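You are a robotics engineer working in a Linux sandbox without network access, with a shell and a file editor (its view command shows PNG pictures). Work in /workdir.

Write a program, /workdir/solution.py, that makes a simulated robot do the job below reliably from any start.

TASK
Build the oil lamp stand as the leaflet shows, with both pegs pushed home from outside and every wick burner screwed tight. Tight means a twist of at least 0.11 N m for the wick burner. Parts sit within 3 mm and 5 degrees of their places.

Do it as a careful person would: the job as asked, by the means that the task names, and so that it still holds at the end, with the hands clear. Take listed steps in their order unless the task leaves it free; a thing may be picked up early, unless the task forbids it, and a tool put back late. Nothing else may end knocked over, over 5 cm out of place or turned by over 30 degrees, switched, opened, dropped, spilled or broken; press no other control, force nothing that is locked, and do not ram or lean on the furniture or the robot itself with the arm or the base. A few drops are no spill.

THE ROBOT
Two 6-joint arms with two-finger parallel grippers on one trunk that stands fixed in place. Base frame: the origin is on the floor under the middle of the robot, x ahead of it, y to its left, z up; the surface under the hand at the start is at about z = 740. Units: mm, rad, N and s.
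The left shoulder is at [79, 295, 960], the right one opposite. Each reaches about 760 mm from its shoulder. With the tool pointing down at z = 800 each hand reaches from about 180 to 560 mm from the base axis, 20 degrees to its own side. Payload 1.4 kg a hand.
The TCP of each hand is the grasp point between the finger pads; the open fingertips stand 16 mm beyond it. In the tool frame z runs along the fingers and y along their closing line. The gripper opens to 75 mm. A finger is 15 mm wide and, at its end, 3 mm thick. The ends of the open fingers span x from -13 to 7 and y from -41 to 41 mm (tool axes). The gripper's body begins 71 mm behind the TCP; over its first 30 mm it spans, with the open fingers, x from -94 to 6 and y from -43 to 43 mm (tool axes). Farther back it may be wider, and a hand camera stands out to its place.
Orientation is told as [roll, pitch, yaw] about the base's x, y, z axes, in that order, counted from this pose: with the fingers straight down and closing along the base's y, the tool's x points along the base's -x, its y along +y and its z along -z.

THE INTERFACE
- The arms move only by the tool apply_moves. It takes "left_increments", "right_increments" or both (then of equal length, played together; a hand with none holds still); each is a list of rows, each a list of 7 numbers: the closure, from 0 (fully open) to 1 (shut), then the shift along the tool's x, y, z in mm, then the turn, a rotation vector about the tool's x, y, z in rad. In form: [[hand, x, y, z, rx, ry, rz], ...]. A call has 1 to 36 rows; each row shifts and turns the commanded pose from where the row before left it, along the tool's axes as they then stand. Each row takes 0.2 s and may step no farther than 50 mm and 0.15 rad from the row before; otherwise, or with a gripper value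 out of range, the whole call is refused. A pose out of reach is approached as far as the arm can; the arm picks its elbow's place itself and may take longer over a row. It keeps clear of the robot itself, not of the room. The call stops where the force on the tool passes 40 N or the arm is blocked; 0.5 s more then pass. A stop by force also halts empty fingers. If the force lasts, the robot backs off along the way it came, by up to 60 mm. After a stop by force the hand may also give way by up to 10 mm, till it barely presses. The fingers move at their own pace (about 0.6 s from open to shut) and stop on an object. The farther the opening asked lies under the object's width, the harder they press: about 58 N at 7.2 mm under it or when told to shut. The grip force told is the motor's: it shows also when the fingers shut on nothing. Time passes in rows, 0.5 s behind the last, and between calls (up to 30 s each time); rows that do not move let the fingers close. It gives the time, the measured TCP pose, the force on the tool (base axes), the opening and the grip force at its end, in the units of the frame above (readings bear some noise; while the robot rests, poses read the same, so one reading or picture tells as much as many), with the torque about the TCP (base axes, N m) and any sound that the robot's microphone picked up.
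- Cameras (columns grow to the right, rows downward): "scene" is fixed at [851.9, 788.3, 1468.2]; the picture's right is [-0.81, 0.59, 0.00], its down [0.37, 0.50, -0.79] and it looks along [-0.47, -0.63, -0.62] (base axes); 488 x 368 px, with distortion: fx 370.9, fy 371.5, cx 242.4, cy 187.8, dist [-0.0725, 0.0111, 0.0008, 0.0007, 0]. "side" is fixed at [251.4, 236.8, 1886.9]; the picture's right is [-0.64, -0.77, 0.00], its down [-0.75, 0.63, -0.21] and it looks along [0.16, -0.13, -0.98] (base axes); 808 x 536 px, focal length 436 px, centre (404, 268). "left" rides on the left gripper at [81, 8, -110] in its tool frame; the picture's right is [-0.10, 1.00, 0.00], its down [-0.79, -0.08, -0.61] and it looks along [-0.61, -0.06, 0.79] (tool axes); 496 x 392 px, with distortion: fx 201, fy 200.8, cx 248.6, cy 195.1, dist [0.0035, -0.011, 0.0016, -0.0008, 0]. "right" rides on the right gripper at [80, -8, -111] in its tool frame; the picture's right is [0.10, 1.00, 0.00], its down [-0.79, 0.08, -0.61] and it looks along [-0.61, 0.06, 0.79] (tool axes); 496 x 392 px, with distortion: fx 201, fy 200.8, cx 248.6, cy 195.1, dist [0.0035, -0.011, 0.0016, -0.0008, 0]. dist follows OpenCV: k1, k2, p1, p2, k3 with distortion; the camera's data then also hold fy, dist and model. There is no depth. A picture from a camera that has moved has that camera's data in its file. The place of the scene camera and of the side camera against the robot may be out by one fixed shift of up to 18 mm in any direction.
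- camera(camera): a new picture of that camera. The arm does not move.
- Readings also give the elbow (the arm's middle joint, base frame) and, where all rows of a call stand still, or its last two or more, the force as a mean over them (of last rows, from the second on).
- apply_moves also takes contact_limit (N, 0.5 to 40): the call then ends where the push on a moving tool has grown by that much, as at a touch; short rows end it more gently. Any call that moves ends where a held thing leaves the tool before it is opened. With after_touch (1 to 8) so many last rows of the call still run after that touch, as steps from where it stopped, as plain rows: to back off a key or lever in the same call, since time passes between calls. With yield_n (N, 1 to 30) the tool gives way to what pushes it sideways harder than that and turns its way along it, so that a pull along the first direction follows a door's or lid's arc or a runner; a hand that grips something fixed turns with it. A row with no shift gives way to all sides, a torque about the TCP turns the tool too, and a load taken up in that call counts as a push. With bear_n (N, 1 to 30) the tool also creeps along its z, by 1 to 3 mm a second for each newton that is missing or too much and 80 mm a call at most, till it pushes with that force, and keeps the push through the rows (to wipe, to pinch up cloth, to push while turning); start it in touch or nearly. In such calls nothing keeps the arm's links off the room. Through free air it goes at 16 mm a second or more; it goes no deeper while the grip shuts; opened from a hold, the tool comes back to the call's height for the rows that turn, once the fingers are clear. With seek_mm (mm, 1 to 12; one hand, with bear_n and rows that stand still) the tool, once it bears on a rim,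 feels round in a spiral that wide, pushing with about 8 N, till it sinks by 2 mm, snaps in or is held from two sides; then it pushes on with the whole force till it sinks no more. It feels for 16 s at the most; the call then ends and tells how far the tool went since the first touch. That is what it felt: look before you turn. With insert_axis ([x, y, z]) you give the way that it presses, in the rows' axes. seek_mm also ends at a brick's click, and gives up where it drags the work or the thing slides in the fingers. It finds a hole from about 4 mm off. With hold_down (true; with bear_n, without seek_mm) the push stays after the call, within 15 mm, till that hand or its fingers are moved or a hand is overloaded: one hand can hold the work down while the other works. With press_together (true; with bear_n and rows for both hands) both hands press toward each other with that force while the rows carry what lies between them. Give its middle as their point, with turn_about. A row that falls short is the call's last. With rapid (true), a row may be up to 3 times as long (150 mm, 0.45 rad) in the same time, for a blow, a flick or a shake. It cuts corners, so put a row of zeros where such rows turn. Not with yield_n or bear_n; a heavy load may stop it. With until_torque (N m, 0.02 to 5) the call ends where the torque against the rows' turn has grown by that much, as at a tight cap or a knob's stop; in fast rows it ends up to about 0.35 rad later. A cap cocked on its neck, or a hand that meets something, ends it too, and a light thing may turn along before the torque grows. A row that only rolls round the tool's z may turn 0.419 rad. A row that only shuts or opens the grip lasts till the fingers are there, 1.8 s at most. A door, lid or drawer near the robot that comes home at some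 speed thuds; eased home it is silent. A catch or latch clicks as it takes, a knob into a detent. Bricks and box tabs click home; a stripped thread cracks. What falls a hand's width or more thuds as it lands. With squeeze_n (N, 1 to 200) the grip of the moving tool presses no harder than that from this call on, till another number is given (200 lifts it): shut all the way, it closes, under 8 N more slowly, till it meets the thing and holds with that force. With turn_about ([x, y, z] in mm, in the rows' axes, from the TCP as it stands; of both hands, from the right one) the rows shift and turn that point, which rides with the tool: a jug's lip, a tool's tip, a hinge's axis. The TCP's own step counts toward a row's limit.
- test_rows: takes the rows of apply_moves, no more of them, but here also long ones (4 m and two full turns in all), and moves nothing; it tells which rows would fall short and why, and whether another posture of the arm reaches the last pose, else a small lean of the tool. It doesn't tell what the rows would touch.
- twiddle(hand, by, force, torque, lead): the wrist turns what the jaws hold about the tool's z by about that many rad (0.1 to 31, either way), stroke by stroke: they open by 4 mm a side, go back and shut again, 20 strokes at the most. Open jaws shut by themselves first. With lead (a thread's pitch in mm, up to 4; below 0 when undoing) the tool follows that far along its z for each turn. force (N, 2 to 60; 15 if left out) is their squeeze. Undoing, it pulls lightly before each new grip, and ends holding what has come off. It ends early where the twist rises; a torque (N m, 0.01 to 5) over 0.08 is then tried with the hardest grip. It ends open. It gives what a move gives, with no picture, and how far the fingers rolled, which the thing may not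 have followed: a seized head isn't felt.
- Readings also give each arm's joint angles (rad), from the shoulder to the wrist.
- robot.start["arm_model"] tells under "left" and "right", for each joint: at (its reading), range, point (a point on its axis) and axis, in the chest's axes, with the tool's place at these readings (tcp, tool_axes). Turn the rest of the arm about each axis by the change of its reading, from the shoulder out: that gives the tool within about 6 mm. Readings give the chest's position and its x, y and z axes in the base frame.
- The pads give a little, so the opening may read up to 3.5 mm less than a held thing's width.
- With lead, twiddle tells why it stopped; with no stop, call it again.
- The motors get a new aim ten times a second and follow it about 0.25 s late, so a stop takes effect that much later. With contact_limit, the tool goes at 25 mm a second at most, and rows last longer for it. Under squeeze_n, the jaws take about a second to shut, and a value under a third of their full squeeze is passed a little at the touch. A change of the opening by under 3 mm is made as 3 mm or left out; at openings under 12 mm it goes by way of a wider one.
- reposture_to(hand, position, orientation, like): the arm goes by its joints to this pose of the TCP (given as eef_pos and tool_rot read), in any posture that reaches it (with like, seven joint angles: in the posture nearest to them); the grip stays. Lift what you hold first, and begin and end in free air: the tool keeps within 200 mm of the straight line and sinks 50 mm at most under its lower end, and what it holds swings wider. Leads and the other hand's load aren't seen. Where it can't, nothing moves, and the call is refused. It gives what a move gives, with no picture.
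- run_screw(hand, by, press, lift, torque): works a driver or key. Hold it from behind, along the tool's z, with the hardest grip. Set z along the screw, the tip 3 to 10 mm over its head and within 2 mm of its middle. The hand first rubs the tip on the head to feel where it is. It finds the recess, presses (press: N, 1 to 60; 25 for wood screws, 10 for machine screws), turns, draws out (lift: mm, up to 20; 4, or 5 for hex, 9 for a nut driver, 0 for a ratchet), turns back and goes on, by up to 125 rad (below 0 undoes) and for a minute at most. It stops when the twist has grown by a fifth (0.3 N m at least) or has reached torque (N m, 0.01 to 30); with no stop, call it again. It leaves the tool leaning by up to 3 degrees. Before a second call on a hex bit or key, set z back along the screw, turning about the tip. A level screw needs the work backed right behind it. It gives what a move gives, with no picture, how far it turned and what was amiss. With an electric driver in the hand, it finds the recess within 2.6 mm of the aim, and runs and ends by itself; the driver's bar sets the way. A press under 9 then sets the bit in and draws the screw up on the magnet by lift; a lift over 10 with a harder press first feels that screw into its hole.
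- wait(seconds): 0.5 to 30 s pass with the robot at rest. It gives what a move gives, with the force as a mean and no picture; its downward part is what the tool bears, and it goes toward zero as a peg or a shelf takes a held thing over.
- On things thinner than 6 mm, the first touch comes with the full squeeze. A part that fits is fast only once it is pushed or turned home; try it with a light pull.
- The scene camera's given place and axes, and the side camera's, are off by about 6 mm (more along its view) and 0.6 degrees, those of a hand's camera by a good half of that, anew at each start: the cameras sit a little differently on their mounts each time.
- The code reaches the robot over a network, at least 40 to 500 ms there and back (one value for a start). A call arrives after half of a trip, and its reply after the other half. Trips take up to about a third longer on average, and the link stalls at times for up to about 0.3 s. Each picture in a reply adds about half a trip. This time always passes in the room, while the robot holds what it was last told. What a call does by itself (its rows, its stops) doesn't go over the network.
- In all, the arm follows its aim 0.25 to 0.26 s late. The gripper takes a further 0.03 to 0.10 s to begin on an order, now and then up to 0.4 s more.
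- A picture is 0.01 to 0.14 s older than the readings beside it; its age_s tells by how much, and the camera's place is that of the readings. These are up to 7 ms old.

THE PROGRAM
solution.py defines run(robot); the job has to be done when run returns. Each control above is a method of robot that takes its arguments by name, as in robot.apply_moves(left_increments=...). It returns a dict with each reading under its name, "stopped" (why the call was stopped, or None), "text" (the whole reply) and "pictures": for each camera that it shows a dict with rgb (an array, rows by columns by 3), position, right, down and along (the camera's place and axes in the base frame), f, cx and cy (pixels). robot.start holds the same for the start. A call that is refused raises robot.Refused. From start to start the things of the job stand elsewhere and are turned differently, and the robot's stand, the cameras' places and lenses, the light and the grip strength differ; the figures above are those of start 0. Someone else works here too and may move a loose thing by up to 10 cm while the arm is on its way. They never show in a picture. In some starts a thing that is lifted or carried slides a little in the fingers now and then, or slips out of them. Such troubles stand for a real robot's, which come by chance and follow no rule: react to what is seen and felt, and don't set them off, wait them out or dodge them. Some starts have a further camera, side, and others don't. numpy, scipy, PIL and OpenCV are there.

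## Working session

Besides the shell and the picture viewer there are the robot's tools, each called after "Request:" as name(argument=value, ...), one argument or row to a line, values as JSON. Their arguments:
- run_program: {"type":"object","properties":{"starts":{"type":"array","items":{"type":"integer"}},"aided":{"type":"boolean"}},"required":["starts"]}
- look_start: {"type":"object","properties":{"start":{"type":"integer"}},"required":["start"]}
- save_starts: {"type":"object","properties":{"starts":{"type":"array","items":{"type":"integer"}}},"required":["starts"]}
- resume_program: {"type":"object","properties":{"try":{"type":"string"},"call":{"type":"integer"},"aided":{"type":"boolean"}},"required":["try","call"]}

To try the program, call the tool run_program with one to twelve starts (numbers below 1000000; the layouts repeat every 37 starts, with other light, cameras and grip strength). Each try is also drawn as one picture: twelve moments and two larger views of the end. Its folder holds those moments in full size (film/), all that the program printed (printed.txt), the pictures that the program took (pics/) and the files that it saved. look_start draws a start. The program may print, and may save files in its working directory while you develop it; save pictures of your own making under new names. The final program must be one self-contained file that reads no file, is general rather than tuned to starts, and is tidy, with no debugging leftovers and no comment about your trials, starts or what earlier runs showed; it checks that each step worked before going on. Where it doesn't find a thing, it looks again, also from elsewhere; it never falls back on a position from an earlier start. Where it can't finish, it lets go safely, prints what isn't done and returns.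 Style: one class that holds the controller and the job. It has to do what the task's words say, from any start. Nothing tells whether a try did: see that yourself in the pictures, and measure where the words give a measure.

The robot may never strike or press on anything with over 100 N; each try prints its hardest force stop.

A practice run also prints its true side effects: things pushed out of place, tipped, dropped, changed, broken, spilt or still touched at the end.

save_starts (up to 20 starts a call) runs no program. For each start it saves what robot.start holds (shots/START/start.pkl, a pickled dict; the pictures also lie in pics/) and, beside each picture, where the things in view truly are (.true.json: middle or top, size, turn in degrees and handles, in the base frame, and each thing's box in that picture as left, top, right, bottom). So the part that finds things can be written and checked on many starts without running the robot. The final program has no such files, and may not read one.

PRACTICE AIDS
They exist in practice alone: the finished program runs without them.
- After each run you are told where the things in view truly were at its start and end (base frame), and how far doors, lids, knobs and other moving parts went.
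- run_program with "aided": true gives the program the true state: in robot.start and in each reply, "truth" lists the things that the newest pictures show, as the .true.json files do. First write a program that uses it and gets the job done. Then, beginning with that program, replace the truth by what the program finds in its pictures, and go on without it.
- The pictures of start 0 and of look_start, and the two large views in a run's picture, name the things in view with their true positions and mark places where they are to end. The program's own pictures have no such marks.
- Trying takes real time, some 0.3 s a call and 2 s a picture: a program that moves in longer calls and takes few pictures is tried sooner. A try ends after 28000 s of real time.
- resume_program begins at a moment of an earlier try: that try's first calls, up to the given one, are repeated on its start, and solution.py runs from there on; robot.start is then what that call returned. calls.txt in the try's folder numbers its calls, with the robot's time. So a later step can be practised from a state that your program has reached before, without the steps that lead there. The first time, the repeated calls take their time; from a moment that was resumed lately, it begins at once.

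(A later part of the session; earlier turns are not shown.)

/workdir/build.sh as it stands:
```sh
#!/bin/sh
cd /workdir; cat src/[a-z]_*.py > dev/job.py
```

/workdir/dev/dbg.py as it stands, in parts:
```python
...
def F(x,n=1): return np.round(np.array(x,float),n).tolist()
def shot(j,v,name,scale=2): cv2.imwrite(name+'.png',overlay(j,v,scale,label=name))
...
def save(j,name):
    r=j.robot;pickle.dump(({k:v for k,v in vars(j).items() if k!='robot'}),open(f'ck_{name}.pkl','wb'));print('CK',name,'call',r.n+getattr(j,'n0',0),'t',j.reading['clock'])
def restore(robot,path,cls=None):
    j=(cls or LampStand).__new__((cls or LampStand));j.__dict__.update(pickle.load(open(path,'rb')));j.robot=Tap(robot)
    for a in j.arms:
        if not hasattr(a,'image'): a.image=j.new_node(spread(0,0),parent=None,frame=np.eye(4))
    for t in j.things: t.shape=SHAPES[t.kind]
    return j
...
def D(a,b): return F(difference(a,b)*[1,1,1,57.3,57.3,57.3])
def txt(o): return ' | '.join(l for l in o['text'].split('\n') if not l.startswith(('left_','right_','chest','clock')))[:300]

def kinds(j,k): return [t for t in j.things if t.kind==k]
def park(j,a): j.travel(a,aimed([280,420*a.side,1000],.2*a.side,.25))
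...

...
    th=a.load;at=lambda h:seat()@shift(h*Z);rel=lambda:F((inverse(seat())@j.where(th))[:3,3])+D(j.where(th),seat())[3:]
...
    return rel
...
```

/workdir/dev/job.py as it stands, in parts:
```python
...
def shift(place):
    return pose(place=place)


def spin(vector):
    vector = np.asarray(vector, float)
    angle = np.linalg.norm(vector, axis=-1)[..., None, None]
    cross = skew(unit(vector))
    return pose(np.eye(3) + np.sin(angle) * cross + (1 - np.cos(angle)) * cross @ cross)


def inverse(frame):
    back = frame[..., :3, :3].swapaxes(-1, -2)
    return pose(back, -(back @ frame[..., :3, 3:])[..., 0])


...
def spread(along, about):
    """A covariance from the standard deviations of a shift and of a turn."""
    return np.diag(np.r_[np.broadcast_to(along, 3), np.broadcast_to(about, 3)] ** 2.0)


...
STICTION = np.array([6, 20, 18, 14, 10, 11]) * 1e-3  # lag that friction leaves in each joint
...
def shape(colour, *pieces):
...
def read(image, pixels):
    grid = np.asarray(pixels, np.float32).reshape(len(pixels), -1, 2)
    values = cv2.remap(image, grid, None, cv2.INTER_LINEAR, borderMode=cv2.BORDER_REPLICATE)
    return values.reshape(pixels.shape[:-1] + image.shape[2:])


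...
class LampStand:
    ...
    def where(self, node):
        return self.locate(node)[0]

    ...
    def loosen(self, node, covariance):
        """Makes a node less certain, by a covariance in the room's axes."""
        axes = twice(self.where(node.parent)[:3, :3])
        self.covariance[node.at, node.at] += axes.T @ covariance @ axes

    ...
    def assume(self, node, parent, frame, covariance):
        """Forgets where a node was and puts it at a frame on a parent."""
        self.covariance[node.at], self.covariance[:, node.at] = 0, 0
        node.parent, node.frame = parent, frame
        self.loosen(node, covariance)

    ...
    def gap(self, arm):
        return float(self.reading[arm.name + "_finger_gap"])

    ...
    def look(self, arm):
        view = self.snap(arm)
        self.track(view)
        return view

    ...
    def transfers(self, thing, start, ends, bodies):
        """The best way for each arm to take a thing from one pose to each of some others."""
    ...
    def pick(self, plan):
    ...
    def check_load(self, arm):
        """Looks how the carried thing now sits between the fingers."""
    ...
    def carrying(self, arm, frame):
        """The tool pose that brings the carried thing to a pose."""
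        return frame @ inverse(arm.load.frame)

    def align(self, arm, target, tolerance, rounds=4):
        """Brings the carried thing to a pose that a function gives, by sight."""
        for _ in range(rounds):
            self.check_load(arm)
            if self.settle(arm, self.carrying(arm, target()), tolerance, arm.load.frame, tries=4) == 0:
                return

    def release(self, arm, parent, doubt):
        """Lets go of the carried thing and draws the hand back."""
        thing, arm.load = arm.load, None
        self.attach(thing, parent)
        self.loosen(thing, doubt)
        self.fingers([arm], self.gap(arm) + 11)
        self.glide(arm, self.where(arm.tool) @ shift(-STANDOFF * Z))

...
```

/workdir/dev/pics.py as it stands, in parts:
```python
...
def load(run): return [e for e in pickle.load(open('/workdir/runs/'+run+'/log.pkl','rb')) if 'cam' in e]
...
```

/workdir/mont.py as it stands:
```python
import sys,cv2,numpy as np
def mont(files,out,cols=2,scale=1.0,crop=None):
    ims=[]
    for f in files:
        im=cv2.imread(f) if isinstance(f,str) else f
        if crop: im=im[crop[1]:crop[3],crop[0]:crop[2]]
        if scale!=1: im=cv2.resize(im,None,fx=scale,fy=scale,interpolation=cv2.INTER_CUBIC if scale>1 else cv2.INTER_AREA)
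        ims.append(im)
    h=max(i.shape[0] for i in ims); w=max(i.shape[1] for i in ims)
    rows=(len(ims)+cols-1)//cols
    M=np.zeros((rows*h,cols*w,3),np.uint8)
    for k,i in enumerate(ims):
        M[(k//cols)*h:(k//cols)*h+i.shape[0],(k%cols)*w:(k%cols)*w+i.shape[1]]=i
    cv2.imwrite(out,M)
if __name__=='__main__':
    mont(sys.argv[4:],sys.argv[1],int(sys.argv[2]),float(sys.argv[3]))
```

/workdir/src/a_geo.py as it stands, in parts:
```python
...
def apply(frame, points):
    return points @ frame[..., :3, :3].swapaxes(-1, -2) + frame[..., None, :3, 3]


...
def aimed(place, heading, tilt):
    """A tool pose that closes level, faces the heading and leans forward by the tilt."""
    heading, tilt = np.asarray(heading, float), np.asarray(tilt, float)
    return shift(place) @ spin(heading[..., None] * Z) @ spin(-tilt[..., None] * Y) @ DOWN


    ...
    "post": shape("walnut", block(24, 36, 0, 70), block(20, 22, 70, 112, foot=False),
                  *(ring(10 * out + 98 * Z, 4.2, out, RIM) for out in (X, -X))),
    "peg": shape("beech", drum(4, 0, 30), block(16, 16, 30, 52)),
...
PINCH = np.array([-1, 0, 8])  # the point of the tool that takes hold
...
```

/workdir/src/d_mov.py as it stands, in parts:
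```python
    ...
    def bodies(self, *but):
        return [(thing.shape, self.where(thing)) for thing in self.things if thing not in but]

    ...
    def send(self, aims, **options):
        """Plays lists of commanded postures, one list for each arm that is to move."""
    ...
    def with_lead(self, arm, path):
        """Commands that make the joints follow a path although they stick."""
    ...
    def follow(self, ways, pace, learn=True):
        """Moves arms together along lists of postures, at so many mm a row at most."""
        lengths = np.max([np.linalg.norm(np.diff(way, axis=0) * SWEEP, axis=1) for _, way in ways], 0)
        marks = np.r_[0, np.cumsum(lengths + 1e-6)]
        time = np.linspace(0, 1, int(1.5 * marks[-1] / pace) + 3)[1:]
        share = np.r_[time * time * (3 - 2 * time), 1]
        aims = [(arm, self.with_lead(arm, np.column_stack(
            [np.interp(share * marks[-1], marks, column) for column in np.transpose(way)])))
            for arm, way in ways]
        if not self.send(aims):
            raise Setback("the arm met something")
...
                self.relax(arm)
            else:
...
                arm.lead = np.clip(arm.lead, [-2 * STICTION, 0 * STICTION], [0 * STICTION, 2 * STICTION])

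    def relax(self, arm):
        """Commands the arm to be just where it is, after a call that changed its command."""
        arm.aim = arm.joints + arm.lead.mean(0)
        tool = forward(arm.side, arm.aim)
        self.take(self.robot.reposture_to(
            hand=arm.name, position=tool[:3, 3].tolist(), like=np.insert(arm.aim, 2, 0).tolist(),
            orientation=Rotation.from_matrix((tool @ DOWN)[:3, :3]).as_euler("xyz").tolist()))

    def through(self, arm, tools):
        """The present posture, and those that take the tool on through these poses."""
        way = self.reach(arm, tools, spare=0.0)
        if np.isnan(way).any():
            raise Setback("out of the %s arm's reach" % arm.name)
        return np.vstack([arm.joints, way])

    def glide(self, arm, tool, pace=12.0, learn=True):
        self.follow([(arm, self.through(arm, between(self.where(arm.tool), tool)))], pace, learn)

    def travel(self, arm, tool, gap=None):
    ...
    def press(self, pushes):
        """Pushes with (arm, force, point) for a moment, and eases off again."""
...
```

```bash
cd /workdir && python - <<'E'
import sys;sys.path.insert(0,'dev')
from dbg import *
import glob
np.set_printoptions(precision=1,suppress=True,linewidth=200,floatmode='fixed')
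L=pickle.load(open(sorted(glob.glob('runs/014*/L.pkl'))[0],'rb'))
for n,aim,q,o in L:
    told=np.delete(o[n+'_joint angles'],2);print(n[0],'lag',(aim-q)*1e3,'told',(told-q)*1e3,o[n+'_eef_pos'],o[n+'_tool_rot'],o['stopped'])
print(L[5][3]['text'])
E
```

```text
l lag [-12.7 -26.1  20.0  18.2  14.4  15.1] told [-0.7  0.4 -1.5  1.9  0.1 -0.9] [287.2, 423.5, 1004.1] [0.005, -0.288, 0.216] None
r lag [ 27.4  -4.4   7.4 -14.9  -2.3   9.1] told [-0.9  0.6 -0.2  0.3 -0.9 -0.3] [276.5, -435.5, 1008.9] [-0.005, -0.328, -0.244] None
r lag [ 12.4  25.1  10.7  -1.1  -4.1 -21.7] told [-2.0  0.3 -0.9  0.1 -0.9 -1.0] [220.9, -238.6, 805.3] [-0.031, -0.047, 1.312] None
r lag [ 20.3  10.4   8.2 -18.9   2.1 -20.1] told [ 0.9  0.8 -1.4  0.2  0.8  1.0] [223.2, -237.0, 808.2] [-0.049, -0.063, 1.32] None
r lag [ 18.4  25.2   6.0 -10.6  -2.1 -21.5] told [-0.6 -1.5  1.4 -0.2  0.2  1.1] [220.8, -237.6, 770.8] [-0.036, -0.052, 1.32] None
r lag [ 18.6  29.4   6.0 -17.5  -5.3 -21.7] told [ 0.4  0.3 -0.7  0.4  1.0  1.1] [220.5, -237.1, 760.0] [-0.035, -0.052, 1.325] None
r lag [ 21.6  26.0  -8.8 -15.2   1.6 -15.8] told [ 1.5  1.4 -0.5 -0.6  0.5  2.0] [223.7, -236.0, 760.0] [-0.04, -0.056, 1.325] None
r lag [20.2 -1.0  8.0 -6.4 -4.2 -2.5] told [ 0.1  0.3  1.1 -0.9 -1.1  0.6] [222.5, -236.3, 761.1] [-0.042, -0.057, 1.314] None
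r lag [17.1  0.4  4.6 -4.3 -4.7 -8.6] told [-1.0 -0.3 -1.3  1.2 -1.5 -0.5] [221.4, -236.2, 760.9] [-0.042, -0.057, 1.311] None
r lag [ 14.4  -2.0 -12.4   2.4   4.9 -12.1] told [-0.2  0.0 -0.2  0.6 -1.3 -0.6] [222.3, -238.7, 783.6] [-0.042, -0.054, 1.302] None
r lag [ 24.8  30.0   7.2 -12.5   0.1 -12.3] told [ 1.1  0.2  0.7 -0.7  0.4 -1.4] [400.8, -293.4, 873.9] [-0.066, -0.028, 1.537] None
r lag [ 2.6 10.5 -1.6 -6.2  3.4 -1.8] told [ 0.7  0.2 -0.5  0.8 -0.9  0.5] [401.1, -292.8, 873.6] [-0.065, -0.024, 1.547] None
r lag [ 2.6 10.4 -1.9 -5.8  3.4 -1.8] told [ 0.7  0.1 -0.7  1.2 -0.9  0.5] [401.1, -292.8, 873.5] [-0.065, -0.024, 1.547] None
r lag [ 2.6 10.4 -1.9 -5.8  3.4 -1.8] told [ 0.7  0.1 -0.7  1.2 -0.9  0.5] [401.1, -292.8, 873.5] [-0.065, -0.024, 1.547] None
r lag [ 2.6 10.4 -1.9 -5.8  3.4 -1.8] told [ 0.7  0.1 -0.7 -0.8 -0.9  0.5] [401.1, -292.8, 873.5] [-0.065, -0.024, 1.547] None
r lag [ 5.8 14.2 12.0  8.8 11.3  6.4] told [ 1.3 -1.7  1.6 -1.8  0.3  0.7] [394.8, -293.3, 868.1] [-0.038, -0.019, 1.541] None
r lag [ 7.3 16.5 10.1 11.4 12.8  8.0] told [ 0.9 -1.4 -0.3 -1.3 -0.1  0.3] [393.6, -293.4, 867.3] [-0.035, -0.018, 1.541] None
r lag [ 5.1 19.2  6.8 10.4 12.0  8.0] told [-0.4  1.2 -0.6 -0.2  0.1 -0.7] [391.1, -292.8, 866.4] [-0.028, -0.014, 1.543] None
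r lag [ 4.6 17.2  9.0  8.4 10.3  9.7] told [ 1.2 -0.7  1.6 -1.3  0.4  1.0] [389.9, -292.8, 865.4] [-0.021, -0.009, 1.545] None
r lag [ 3.5 16.2  7.1  7.8  9.8  2.7] told [ 0.0 -0.7 -0.3  0.1  0.9  1.0] [387.3, -292.5, 863.7] [-0.012, -0.005, 1.539] None
r lag [ 4.6 17.1  8.0  3.7 11.3  4.8] told [-0.9  0.2 -1.3  1.0  0.4 -0.9] [385.4, -292.6, 863.2] [-0.004, -0.003, 1.54] None
r lag [ -1.4 -19.0 -15.4  -7.3  -7.6  -4.3] told [-0.5 -0.9  0.5 -0.4 -0.5  0.4] [406.2, -293.4, 876.6] [-0.085, -0.031, 1.551] None
r lag [ -3.5 -20.4 -10.8  -8.2  -8.8  -5.7] told [-0.6 -0.4  0.0  0.7  0.3 -1.0] [408.7, -292.9, 878.4] [-0.093, -0.033, 1.552] None
r lag [ -4.5 -22.7 -11.0  -6.2  -7.5  -7.2] told [ 0.4 -0.6 -0.2 -0.2  0.5 -0.5] [410.2, -292.5, 878.7] [-0.098, -0.037, 1.552] None
r lag [ -6.5 -26.1  -8.0  -8.8 -10.0  -9.2] told [ 0.5 -2.1  0.8 -0.8  0.1 -0.5] [411.6, -292.4, 879.5] [-0.101, -0.037, 1.552] None
r lag [ -6.9 -24.9 -11.3  -7.3  -9.9 -12.1] told [ 0.0  0.1 -0.5 -0.3  0.2 -1.4] [412.2, -292.5, 880.2] [-0.106, -0.04, 1.55] None
r lag [ -8.4 -24.1 -12.2 -11.0  -8.5  -8.0] told [-0.5  1.0  0.7 -2.0  0.5 -0.3] [412.6, -292.1, 881.3] [-0.108, -0.043, 1.556] None
clock: 304.3
left_eef_pos: [285.9, 423.5, 1003.6]
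left_tool_rot: [0.004, -0.284, 0.22]
left_force: [1.7, 0.2, 0.7]
left_ft_torque: [0.05, -0.07, -0.05]
left_finger_gap: 71.9
left_finger_force: 0.1
left_joint angles: [-0.503, -0.145, 0.0, 1.854, 1.157, 1.496, -0.272]
left_elbow: [43.9, 291.1, 1220.9]
right_eef_pos: [220.5, -237.1, 760.0]
right_tool_rot: [-0.035, -0.052, 1.325]
right_force: [0.3, -0.9, 1.9]
right_ft_torque: [-0.05, 0.01, -0.02]
right_finger_gap: 34.2
right_finger_force: 0.0
right_joint angles: [0.543, 0.155, 0.0, 2.705, 0.22, 1.56, -0.78]
right_elbow: [112.1, -269.2, 1221.2]
right joints allow a turn about the tool's z of: [0.175, -0.175]
chest position: [0.0, 0.0, 960.0]
chest axes: [[1.0, 0.0, 0.0], [0.0, 1.0, 0.0], [0.0, 0.0, 1.0]]
```

```bash
cd /workdir
python - <<'E'
s=open('/workdir/src/d_mov.py').read()
old=s[s.index("        for arm, way in ways:\n            short"):s.index("    def relax")]
new='''        for arm, way in ways if learn else ():
            short = way[-1] - arm.joints
            if np.abs(short).max() > 0.014:
                self.relax(arm)
            else:
                arm.lead = arm.lead + short * (0.1 + 0.3 * np.array([arm.pull < -0.9, arm.pull > 0.9]))
                arm.lead = np.clip(arm.lead, [-2 * STICTION, 0 * STICTION], [0 * STICTION, 2 * STICTION])

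'''
s=s.replace(old,new)
open('/workdir/src/d_mov.py','w').write(s)
s=open('/workdir/dev/dbg.py').read()
s+='''
def feel(j,a,seat,rim,name):
    th=a.load;at=lambda h:seat()@shift(h*Z);rel=lambda:F((inverse(seat())@j.where(th))[:3,3])+D(j.where(th),seat())[3:]
    j.travel(a,j.carrying(a,at(rim+20)));j.check_load(a);j.align(a,lambda:at(rim+4),.9,2);r0=rel();shot(j,j.look(a),name+'_h')
    j.glide(a,j.carrying(a,at(rim-6)),5,learn=False);print(name,'tap',r0,rel());touch=rel()[2]
    if touch<rim-3: return rel
    for r0,r1 in((1,2.5),(2.5,4),(4,5.5),(5.5,7)):
        ang=np.linspace(0,6*np.pi,33);r=np.linspace(r0,r1,33);pts=np.c_[r*np.cos(ang),r*np.sin(ang),np.full(33,touch-3.5)]
        j.send([(a,j.with_lead(a,j.through(a,j.carrying(a,seat()@shift(pts)))[1:]))]);print(' spiral',r1,rel())
        if rel()[2]<touch-2: break
    return rel
def sink(j,a,seat,h,pace=6):
    j.glide(a,shift(seat()[:3,2]*(h-(inverse(seat())@j.where(a.load))[2,3]))@j.where(a.tool),pace,learn=False)
'''
open('/workdir/dev/dbg.py','w').write(s)
E
./build.sh; cat > solution.py <<'E'
import sys;sys.path.insert(0,'/workdir/dev')
from dbg import *
def near(j,k,xy): return min(kinds(j,k),key=lambda t:np.linalg.norm(j.where(t)[:2,3]-xy))
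def run(robot):
    j=restore(robot,'/workdir/runs/011_start27/ck_rail.pkl');j.n0=173;base,rail=j.things[:2];posts=kinds(j,'post')
    for a in j.arms: a.lead=np.array([-STICTION,STICTION])*.85;j.relax(a)
    j.assume(rail,base,shift(78*Z)@(spin(np.pi*Z) if rail.frame[0,0]<0 else np.eye(4)),spread(.3,.002))
    def grab(t,seat):
        P=j.transfers(t,j.where(t),[seat],j.bodies(t));p=P[0];print(t.kind,p.arm.name,F(p.cost),F(j.where(t)@p.taken@p.grip.frame,2)[2]);j.pick(p);print('gap',j.gap(p.arm),D(t.frame,inverse(p.grip.frame)));return p,p.arm
    peg=near(j,'peg',[229,-229]);post=sorted(posts,key=lambda p:j.where(p)[1,3])[0];sg=np.sign(post.frame[0,3])
    seat=lambda:j.where(post)@shift([-20*sg,0,98])@spin(sg*np.pi/2*Y)
    p,a=grab(peg,seat());save(j,'pegup')
    st=lambda:seat()@p.left;rel=feel(j,a,st,30,'peg');save(j,'pegin')
    for h in(20,10,0): sink(j,a,st,h);print(h,rel(),F(j.reading[a.name+'_force']),txt(j.reading)[80:])
    save(j,'pegsunk')
    for f in(3,5,7,9,11): j.press([(a,-f*st()[:3,2],j.where(peg)[:3,3])]);j.loosen(base,spread([1,1,0],[0,0,.003]));v=j.look(a);print('press',f,rel(),F(j.where(base)[:3,3]),[(o['right_force'],o['stopped'],o['text'].split('\n')[-1][:60] if 'chest' not in o['text'].split('\n')[-1] else '') for n,_,o in j.robot.log[-3:-2]])
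    shot(j,v,'peg_p')
    j.release(a,post,spread(1,.02));j.relax(a);shot(j,j.look(a),'peg_d');park(j,a);save(j,'pegs')
    lamp=near(j,'yellow',[458,250]);x=48*np.sign(j.where(rail)[1,0]);seat=lambda:j.where(rail)@shift([x,0,10])
    p,a=grab(lamp,seat());st=lambda:seat()@p.left;rel=feel(j,a,st,8,'lamp')
    for h in(-2,-8): sink(j,a,st,h);print(h,rel(),F(j.reading[a.name+'_force']))
    save(j,'lampin');j.release(a,rail,spread(1,.02));j.relax(a);shot(j,j.look(a),'lamp_d');print('lamp',rel(),F(lamp.frame[:3,3]));save(j,'lamp')
    b=kinds(j,'burner')[0];seat=lambda:j.where(lamp)@shift(44*Z)
    p,a=grab(b,seat());st=lambda:seat()@p.left;save(j,'burnup');rel=feel(j,a,st,8,'burner');shot(j,j.look(a),'burner_d');print(rel());save(j,'burnon')
E
```

```text
(no output)
```

Request:
resume_program(
  try="011_start27",
  call=173,
)

```text
start 27: the program ran to its end; ended at 491 s after 102 calls; force stops 0; side effects: pelita burner0 is still touched; picture: runs/015_start27/film.png
truly, at the start (base frame, mm): lamp stand base middle [401.0, -47.0, 755.0], turned -90.0 degrees; lamp rail middle [300.0, -20.0, 749.0], turned -92.0 degrees; stand post middle [316.0, 224.0, 796.0], turned -20.0 degrees; locking peg middle [212.0, -50.0, 748.0], turned -75.0 degrees; stand post middle [397.0, -314.0, 796.0], turned 55.0 degrees; locking peg middle [229.0, -229.0, 748.0], turned -103.0 degrees; green oil lamp middle [525.0, 415.0, 766.0], turned 46.0 degrees; glass chimney middle [283.0, 304.0, 771.0], turned -35.0 degrees; yellow oil lamp middle [458.0, 250.0, 766.0], turned 118.0 degrees; glass chimney middle [378.0, 328.0, 771.0], turned 41.0 degrees; yellow oil lamp middle [346.0, -500.0, 766.0], turned 47.0 degrees; glass chimney middle [622.0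, -275.0, 771.0], turned 49.0 degrees; green oil lamp middle [332.0, -379.0, 766.0], turned 2.0 degrees; glass chimney middle [524.0, -120.0, 771.0], turned -1.0 degrees; crescent finial middle [288.0, -270.0, 828.0], turned -131.0 degrees; wick burner middle [404.0, 445.0, 757.0], turned -91.0 degrees
truly, at the end (base frame, mm): lamp stand base middle [402.0, -19.0, 755.0], turned -89.0 degrees; lamp rail middle [402.0, -19.0, 827.0], turned -90.0 degrees; stand post middle [400.0, 159.0, 804.0], turned -89.0 degrees; locking peg middle [212.0, -50.0, 748.0], turned -75.0 degrees; stand post middle [404.0, -197.0, 804.0], turned 91.0 degrees; locking peg middle [404.0, -213.0, 844.0], turned 90.0 degrees; green oil lamp middle [525.0, 415.0, 766.0], turned 46.0 degrees; glass chimney middle [283.0, 304.0, 771.0], turned -35.0 degrees; yellow oil lamp middle [406.0, -4.0, 862.0], turned 75.0 degrees; glass chimney middle [378.0, 328.0, 771.0], turned 41.0 degrees; yellow oil lamp middle [346.0, -500.0, 766.0], turned 47.0 degrees; glass chimney middle [622.0, -275.0, 771.0], turned 49.0 degrees; green oil lamp middle [332.0, -379.0, 766.0], turned 2.0 degrees; glass chimney middle [524.0, -120.0, 771.0], turned -1.0 degrees; crescent finial middle [288.0, -270.0, 828.0], turned -131.0 degrees; wick burner middle [406.0, -4.0, 902.0], turned -164.0 degrees
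peg right 4.7 [0.0, 0.0, -1.0, 757.59]
gap 15.1 [0.5, -0.1, 0.1, 0.0, 0.2, 0.0]
CK pegup call 187 t 312.1
peg tap [-0.2, 0.1, 32.9, 0.0, 0.0, -0.0] [-0.1, 0.8, 25.8, 0.0, 0.1, -0.4]
CK pegin call 201 t 335.8
20 [-0.3, 1.6, 22.8, -0.1, 0.1, -0.9] [-4.5, -1.6, -1.2] 
10 [-1.2, 2.4, 14.1, -1.5, 0.1, -1.1] [-3.5, -1.9, -0.8] 
0 [-1.4, 2.3, 5.4, -2.4, 0.1, -1.4] [-3.2, -2.7, -1.4] 
CK pegsunk call 204 t 342.2
press 3 [-1.4, 1.7, 7.2, -3.0, 0.1, -1.4] [400.5, -46.5, 740.0] [([-0.4, -3.8, -0.6], None, '')]
press 5 [-1.5, 1.5, 7.0, -3.0, 0.1, -1.4] [400.5, -46.4, 740.0] [([-1.2, -5.5, -2.6], None, '')]
press 7 [-1.4, 1.5, 7.0, -3.1, 0.1, -1.3] [400.5, -46.4, 740.0] [([-3.1, -7.0, -2.7], None, '')]
press 9 [-0.9, 1.5, -8.5, -0.2, -0.1, -0.3] [400.9, -45.9, 740.0] [([-3.2, -5.8, -3.0], None, '')]
press 11 [-0.2, 0.1, -21.9, 1.9, -0.7, 0.8] [401.0, -46.0, 740.0] [([-2.4, -7.4, -2.3], None, '')]
CK pegs call 224 t 373.5
yellow left 1.2 [-0.17, -0.0, -0.98, 769.74]
gap 42.6 [0.3, -0.1, -0.4, 0.0, -0.0, -0.0]
lamp tap [0.1, -0.5, 12.3, -0.0, -0.0, -0.0] [0.1, 0.7, 7.5, -0.2, -0.1, 0.1]
 spiral 2.5 [1.5, 2.2, 7.6, 0.0, -0.1, 0.0]
 spiral 4 [2.4, 1.1, 7.8, 0.1, -0.0, 0.0]
 spiral 5.5 [4.9, 0.1, 7.6, -0.1, 0.0, -0.1]
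 spiral 7 [8.5, -1.3, 8.0, -0.2, -0.2, -0.1]
-2 [8.8, -2.0, 7.2, -0.2, -0.4, -0.3] [3.3, -2.6, 9.4]
-8 [8.7, -2.5, 6.7, -0.5, -0.7, -0.3] [1.7, -2.2, 11.5]
CK lampin call 250 t 442.8
lamp [8.8, -2.7, 7.0, -0.5, -0.4, -0.3] [-39.9, 4.3, 17.0]
CK lamp call 254 t 449.1
burner left 2.0 [-0.17, -0.0, -0.98, 757.7]
gap 29.0 [-1.9, -0.1, -0.9, -0.1, -0.0, 0.0]
CK burnup call 265 t 472.8
burner tap [0.3, 0.3, 11.4, 0.2, 0.0, -0.1] [-0.2, 0.0, 4.7, 0.0, 0.0, 0.0]
[0.2, -0.0, 4.6, 0.0, -0.1, -0.0]
CK burnon call 275 t 490.2
```

```bash
cd /workdir
python - <<'E'
from mont import mont
import cv2
im=cv2.imread('runs/015_start27/film.png');print(im.shape)
h=im.shape[0]
cv2.imwrite('v/a.png',im[int(h*0.5):])
mont([cv2.imread(f'runs/015_start27/{n}.png')[100:650,150:850] for n in ('peg_h','peg_d','lamp_d','burner_h')],'v/b.png',2,1.2)
E
```

```text
(1000, 1280, 3)
```

View /workdir/v/a.png

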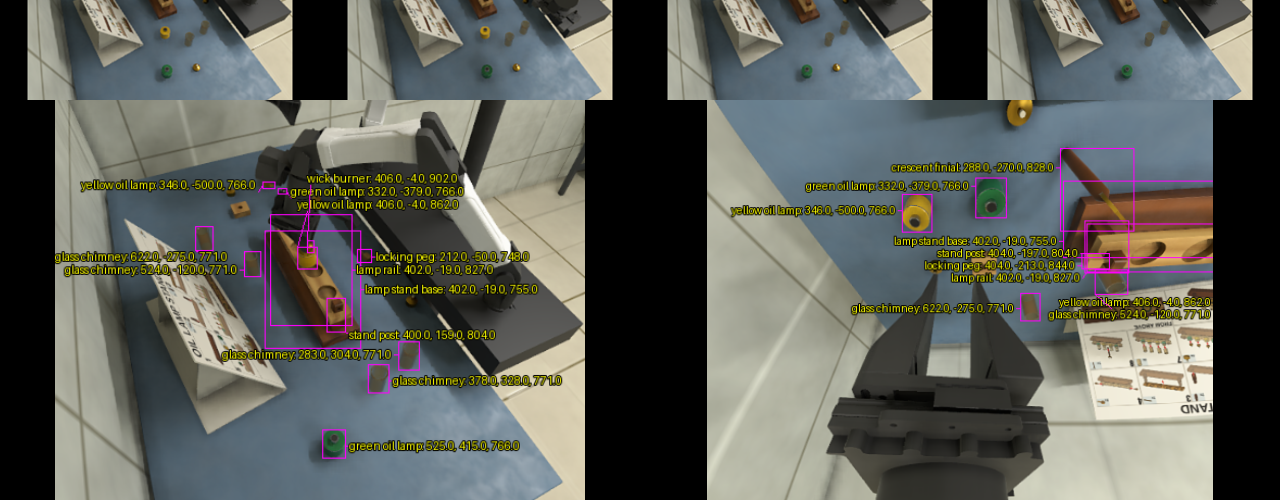

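View /workdir/v/b.png

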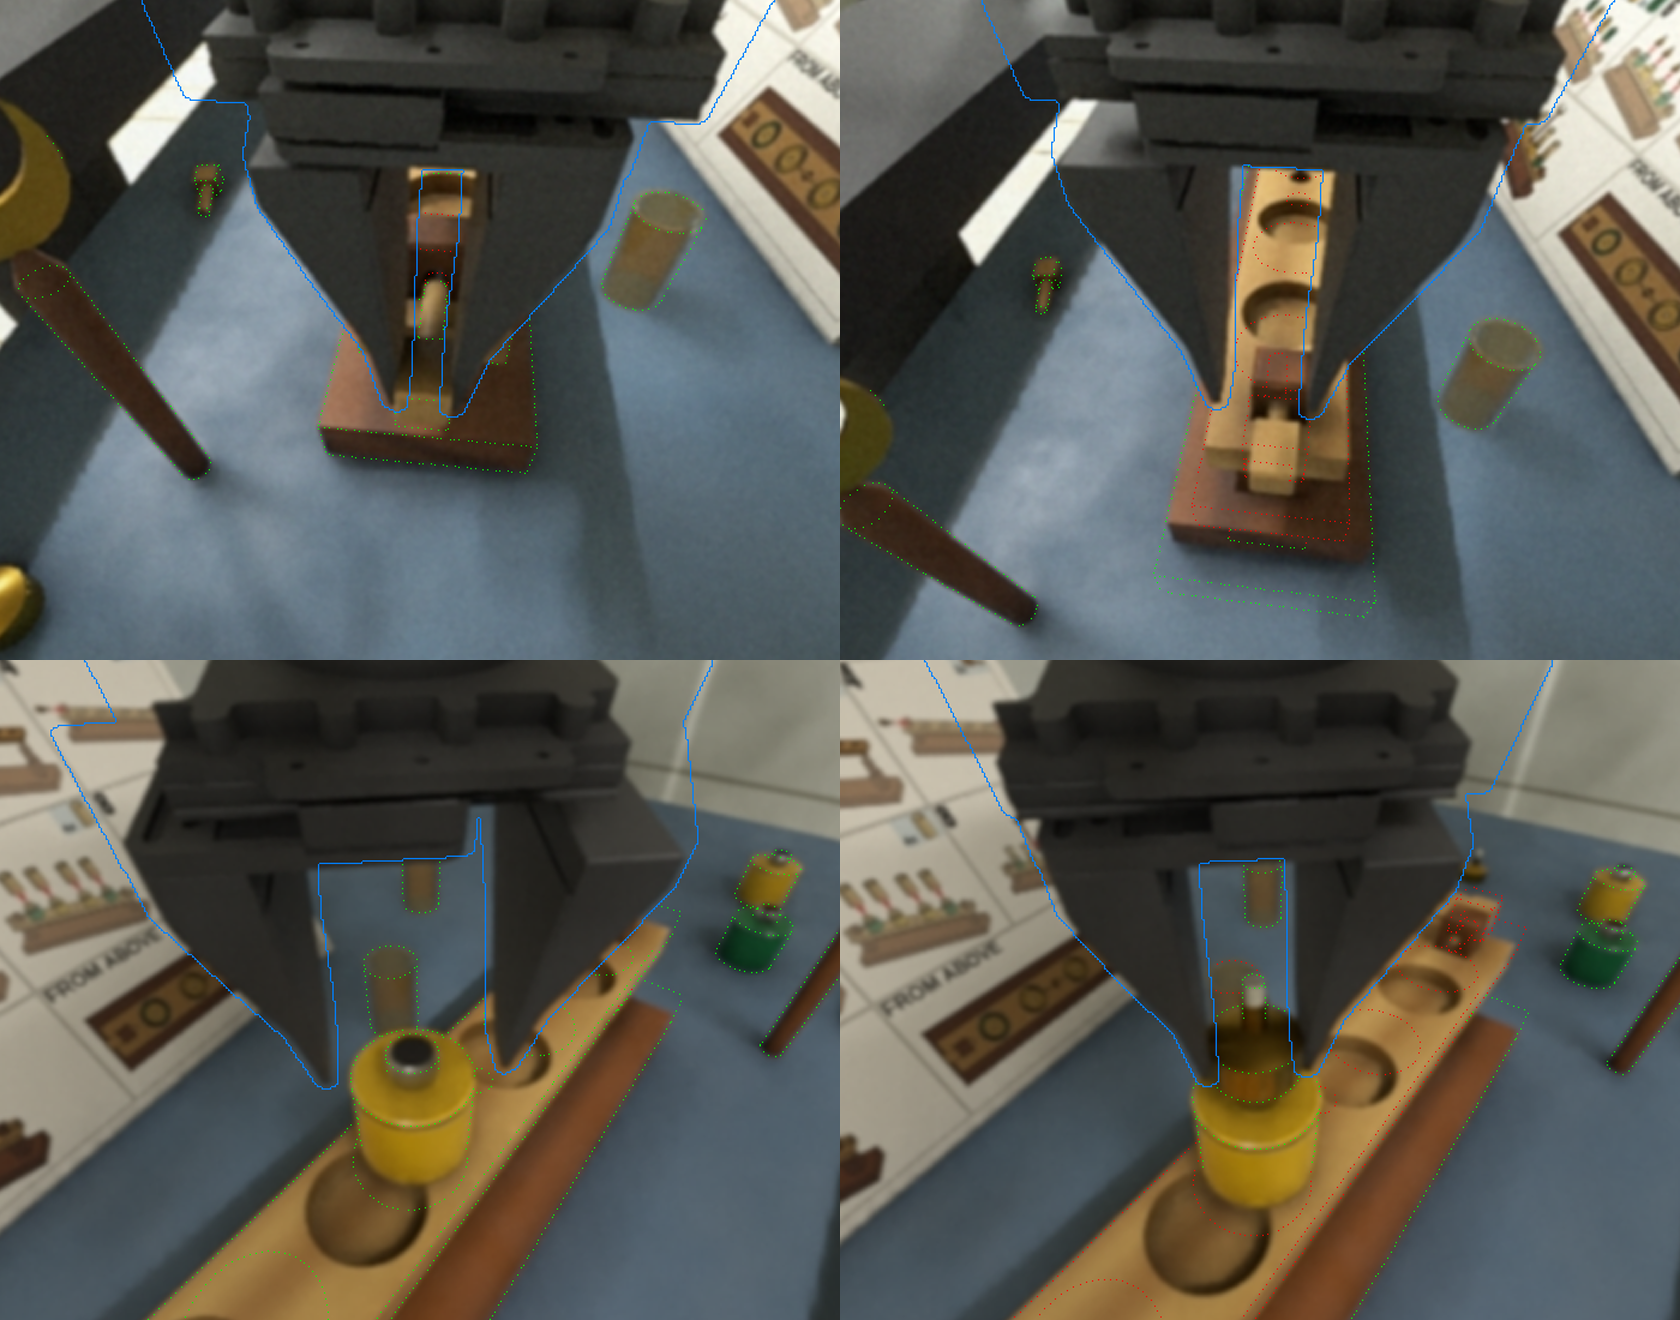

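```bash
cd /workdir
sed -i 's/ring(10 \* out + 98 \* Z, 4.2, out, RIM)/ring(10 * out + 96.3 * Z, 4.2, out, RIM)/' src/a_geo.py; ./build.sh
cat > solution.py <<'E'
import sys;sys.path.insert(0,'/workdir/dev')
from dbg import *
def near(j,k,xy): return min(kinds(j,k),key=lambda t:np.linalg.norm(j.where(t)[:2,3]-xy))
def run(robot):
    j=restore(robot,'/workdir/runs/015_start27/ck_pegsunk.pkl');j.n0=204;base,rail=j.things[:2];posts=sorted(kinds(j,'post'),key=lambda p:j.where(p)[1,3]);l,r=j.arms;peg=r.load
    def grab(t,seat):
        P=j.transfers(t,j.where(t),[seat],j.bodies(t));p=P[0];print(t.kind,p.arm.name,F(p.cost),F(j.where(t)@p.taken@p.grip.frame,2)[2]);j.pick(p);print('gap',j.gap(p.arm),D(t.frame,inverse(p.grip.frame)));return p,p.arm
    c=j.where(posts[1])[:3,3]+96*Z;T=lambda d,h=0:aimed(c+[0,10+6+d,h+9],-np.pi/2,0)
    j.travel(l,T(12,30),0);j.look(l);j.glide(l,T(6));j.glide(l,T(-2),5,learn=False);shot(j,j.look(l),'brace');save(j,'brace')
    q0=[a.joints.copy() for a in j.arms];P=lambda:F([apply(j.where(a.tool),PINCH[None])[0] for a in j.arms]);print(P())
    for f in(8,12,16,20,25,30):
        j.press([(a,-f*a.side*Y,apply(j.where(a.tool),PINCH[None])[0]) for a in j.arms]);o=j.robot.log[-2][2]
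        print(f,P(),o['left_force'],o['right_force'],o['right_tool_rot'],o['stopped'],o['text'].split('\n')[-1][:80] if 'chest' not in o['text'].split('\n')[-1] else '')
        if o['stopped']: break
    j.loosen(base,spread([2,3,0],[0,0,.005]));post=posts[0]
    j.release(r,post,spread(3,.02));j.relax(r);j.relax(l);j.glide(l,shift([0,10,50])@j.where(l.tool));shot(j,j.look(r),'peg_d');j.look(l);print(F(peg.frame[:3,3]),F(j.where(base)[:3,3]));park(j,r);save(j,'pegs')
    lamp=near(j,'yellow',[458,250]);x=48*np.sign(j.where(rail)[1,0]);seat=lambda:j.where(rail)@shift([x,0,10])
    p,a=grab(lamp,seat());st=lambda:seat()@p.left;rel=feel(j,a,st,8,'lamp')
    for h in(-2,-8): sink(j,a,st,h);print(h,rel(),F(j.reading[a.name+'_force']))
    save(j,'lampin');j.release(a,rail,spread(1,.02));j.relax(a);shot(j,j.look(a),'lamp_d');print('lamp',rel(),F(lamp.frame[:3,3]));save(j,'lamp')
    b=kinds(j,'burner')[0];seat=lambda:j.where(lamp)@shift(44*Z)
    p,a=grab(b,seat());st=lambda:seat()@p.left;save(j,'burnup');rel=feel(j,a,st,8,'burner');shot(j,j.look(a),'burner_d');print(rel());save(j,'burnon')
E
```

```text
(no output)
```

Request:
resume_program(
  try="015_start27",
  call=204,
)

```text
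start 27: the program ran to its end; ended at 517 s after 83 calls; force stops 0; side effects: pelita burner0 is still touched; picture: runs/016_start27/film.png
truly, at the start (base frame, mm): lamp stand base middle [401.0, -47.0, 755.0], turned -90.0 degrees; lamp rail middle [300.0, -20.0, 749.0], turned -92.0 degrees; stand post middle [316.0, 224.0, 796.0], turned -20.0 degrees; locking peg middle [212.0, -50.0, 748.0], turned -75.0 degrees; stand post middle [397.0, -314.0, 796.0], turned 55.0 degrees; locking peg middle [229.0, -229.0, 748.0], turned -103.0 degrees; green oil lamp middle [525.0, 415.0, 766.0], turned 46.0 degrees; glass chimney middle [283.0, 304.0, 771.0], turned -35.0 degrees; yellow oil lamp middle [458.0, 250.0, 766.0], turned 118.0 degrees; glass chimney middle [378.0, 328.0, 771.0], turned 41.0 degrees; yellow oil lamp middle [346.0, -500.0, 766.0], turned 47.0 degrees; glass chimney middle [622.0, -275.0, 771.0], turned 49.0 degrees; green oil lamp middle [332.0, -379.0, 766.0], turned 2.0 degrees; glass chimney middle [524.0, -120.0, 771.0], turned -1.0 degrees; crescent finial middle [288.0, -270.0, 828.0], turned -131.0 degrees; wick burner middle [404.0, 445.0, 757.0], turned -91.0 degrees
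truly, at the end (base frame, mm): lamp stand base middle [401.0, -47.0, 755.0], turned -90.0 degrees; lamp rail middle [401.0, -47.0, 827.0], turned -90.0 degrees; stand post middle [401.0, 131.0, 804.0], turned -90.0 degrees; locking peg middle [212.0, -50.0, 748.0], turned -75.0 degrees; stand post middle [401.0, -225.0, 804.0], turned 90.0 degrees; locking peg middle [402.0, -242.0, 844.0], turned 91.0 degrees; green oil lamp middle [525.0, 415.0, 766.0], turned 46.0 degrees; glass chimney middle [283.0, 304.0, 771.0], turned -35.0 degrees; yellow oil lamp middle [402.0, -1.0, 851.0], turned 75.0 degrees; glass chimney middle [378.0, 328.0, 771.0], turned 41.0 degrees; yellow oil lamp middle [346.0, -500.0, 766.0], turned 47.0 degrees; glass chimney middle [622.0, -275.0, 771.0], turned 49.0 degrees; green oil lamp middle [332.0, -379.0, 766.0], turned 2.0 degrees; glass chimney middle [524.0, -120.0, 771.0], turned -1.0 degrees; crescent finial middle [288.0, -270.0, 828.0], turned -131.0 degrees; wick burner middle [403.0, -3.0, 891.0], turned -165.0 degrees
CK brace call 210 t 354.8
[[400.4, 152.1, 859.5], [398.7, -252.6, 849.0]]
8 [[400.1, 154.0, 860.9], [399.0, -253.1, 849.5]] [-0.8, 8.9, -0.7] [-1.8, -9.6, -1.7] [-0.056, 0.0, 1.532] None 
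12 [[400.2, 153.2, 861.1], [399.3, -252.9, 849.8]] [-0.2, 11.2, -1.0] [-2.4, -12.9, -2.8] [-0.057, -0.004, 1.534] None 
16 [[399.6, 153.0, 861.6], [399.5, -252.7, 849.7]] [0.3, 14.4, -1.9] [0.3, -14.7, -2.8] [-0.06, -0.007, 1.536] None 
20 [[400.8, 150.9, 863.4], [399.4, -252.3, 850.0]] [-1.1, 19.4, -1.8] [-2.8, -19.3, -3.3] [-0.061, -0.01, 1.538] None 
25 [[401.1, 151.4, 864.0], [399.5, -253.9, 850.3]] [-1.3, 1.0, -0.6] [-1.0, -1.3, -1.9] [-0.052, 0.012, 1.531] None stops so far: 1
30 [[401.2, 151.2, 864.5], [399.5, -254.1, 850.4]] [0.1, 0.0, 0.4] [-1.1, -1.4, -2.0] [-0.053, 0.013, 1.53] None stops so far: 2
[-9.5, 1.4, 96.5] [400.8, -46.7, 740.0]
CK pegs call 234 t 398.3
yellow left 1.2 [-0.17, -0.0, -0.98, 769.75]
gap 42.6 [3.4, -0.1, 0.5, 0.0, 0.4, -0.0]
lamp tap [-0.3, 0.8, 11.5, 0.2, 0.1, 0.0] [-0.2, 0.1, 2.3, -0.0, 0.0, -0.0]
-2 [-0.4, 0.3, -2.1, -0.0, 0.0, -0.0] [-1.0, 0.1, 1.3]
-8 [-0.3, 0.5, -4.1, -0.0, 0.0, -0.0] [1.3, -1.6, 5.9]
CK lampin call 255 t 435.7
lamp [0.3, 0.1, -4.0, 1.6, 1.5, -0.0] [-47.9, 0.3, 6.0]
CK lamp call 259 t 442.1
burner left 2.1 [-0.17, 0.0, -0.98, 757.7]
gap 29.0 [-1.6, -0.1, -0.4, -0.1, -0.1, 0.0]
CK burnup call 269 t 463.6
burner tap [0.5, -0.7, 13.2, -0.0, -0.0, -0.2] [-0.0, 0.7, 8.4, -0.4, -0.3, 0.1]
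 spiral 2.5 [1.4, 1.5, 7.7, 0.1, -0.0, 0.4]
 spiral 4 [3.3, 0.5, 7.4, 0.0, -0.1, 0.1]
 spiral 5.5 [5.4, -0.5, 7.6, 0.1, -0.5, 0.1]
 spiral 7 [0.1, 0.5, 4.4, 1.1, 0.8, 0.1]
[0.5, -0.5, 4.9, 1.0, 0.6, -0.2]
CK burnon call 287 t 516.4
```

```bash
cd /workdir
python - <<'E'
from mont import mont
import cv2,glob
print(len(glob.glob('runs/007_start*/pics/*.png')))
import numpy as np
best=[]
for f in glob.glob('runs/00[4-9]*/pics/*[tf]t.png')+glob.glob('runs/01*/pics/*[hf]t.png')+glob.glob('runs/00[4-9]*/pics/*right.png'):
    im=cv2.imread(f).astype(int);g=cv2.cvtColor(im.astype(np.uint8),cv2.COLOR_BGR2GRAY)
    white=(im.min(2)>140)&(im.max(2)-im.min(2)<30);e=cv2.Canny(g,40,100)>0
    best.append(((cv2.dilate(white.astype(np.uint8),np.ones((5,5)))>0)[e].sum(),f))
best.sort(reverse=True);print(best[:8])
mont([cv2.imread(f)[::-1,::-1] for _,f in best[:6]],'v/a.png',3,1.3)
E
```

```text
246
[(np.int64(10266), 'runs/006_start1/pics/014_left.png'), (np.int64(9642), 'runs/006_start1/pics/007_left.png'), (np.int64(9378), 'runs/006_start1/pics/012_left.png'), (np.int64(9185), 'runs/006_start1/pics/004_left.png'), (np.int64(8622), 'runs/006_start1/pics/009_left.png'), (np.int64(8395), 'runs/007_start35/pics/191_right.png'), (np.int64(8115), 'runs/007_start2/pics/047_left.png'), (np.int64(7969), 'runs/006_start1/pics/082_right.png')]
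```

View /workdir/v/a.png

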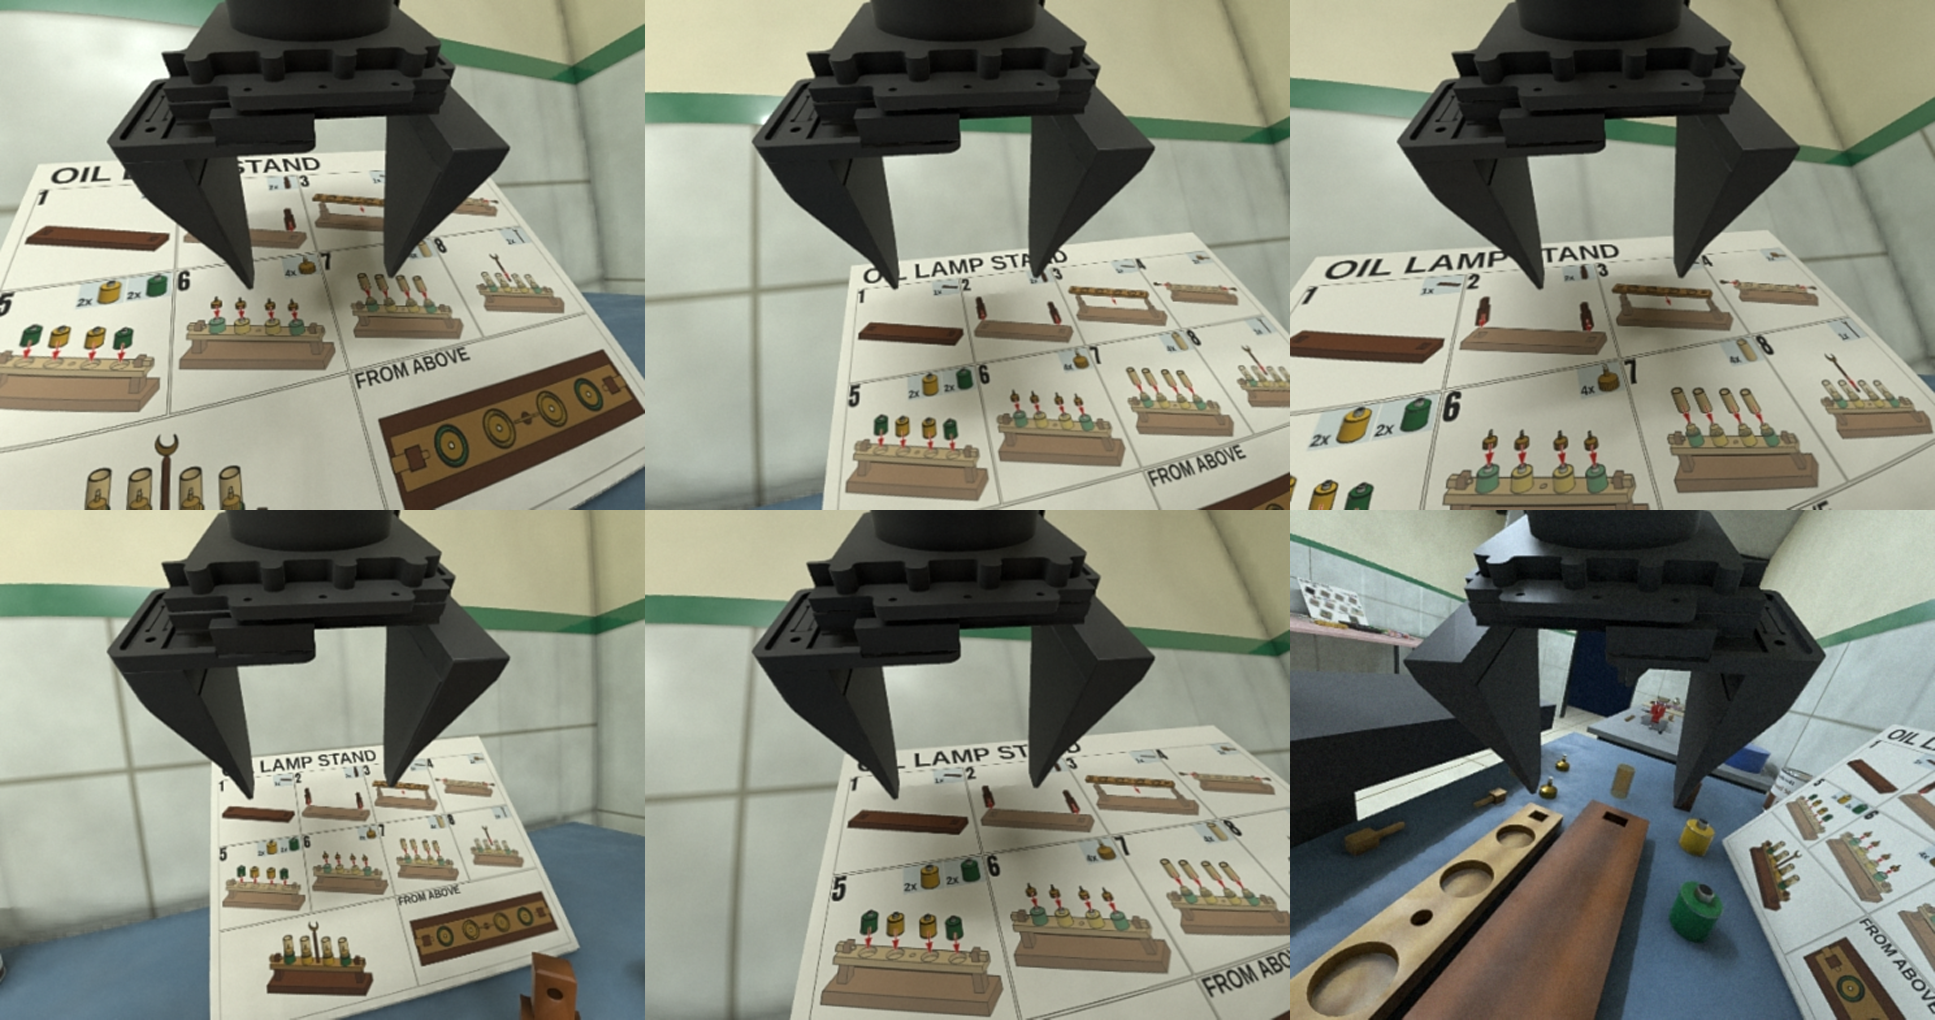

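```bash
cd /workdir && python - <<'E'
from mont import mont
import cv2
a=cv2.imread('runs/006_start1/pics/014_left.png')[::-1,::-1]
b=cv2.imread('runs/016_start27/peg_d.png');c=cv2.imread('runs/016_start27/brace.png')
mont([cv2.resize(a[250:392,280:496],None,fx=4,fy=4,interpolation=cv2.INTER_CUBIC),cv2.resize(a[235:330,0:140],None,fx=6,fy=6,interpolation=cv2.INTER_CUBIC),cv2.resize(b[330:620,300:720],None,fx=2,fy=2),cv2.resize(c[330:620,300:720],None,fx=2,fy=2)],'v/a.png',2,1)
E
sed -n '218,234p' runs/016_start27/calls.txt; cat runs/016_start27/printed.txt | tail -3
```

```text
218 369.7 s apply_moves
219 372.2 s apply_moves
220 373.2 s reposture_to
221 374.4 s reposture_to
222 375.8 s apply_moves
223 378.6 s apply_moves
224 379.6 s reposture_to
225 380.6 s reposture_to
226 382.0 s apply_moves
227 383.9 s apply_moves
228 387.0 s apply_moves
229 388.0 s reposture_to
230 389.0 s reposture_to
231 392.0 s apply_moves
232 392.3 s camera
233 392.9 s camera
234 398.3 s apply_moves
 spiral 7 [0.1, 0.5, 4.4, 1.1, 0.8, 0.1]
[0.5, -0.5, 4.9, 1.0, 0.6, -0.2]
CK burnon call 287 t 516.4
```

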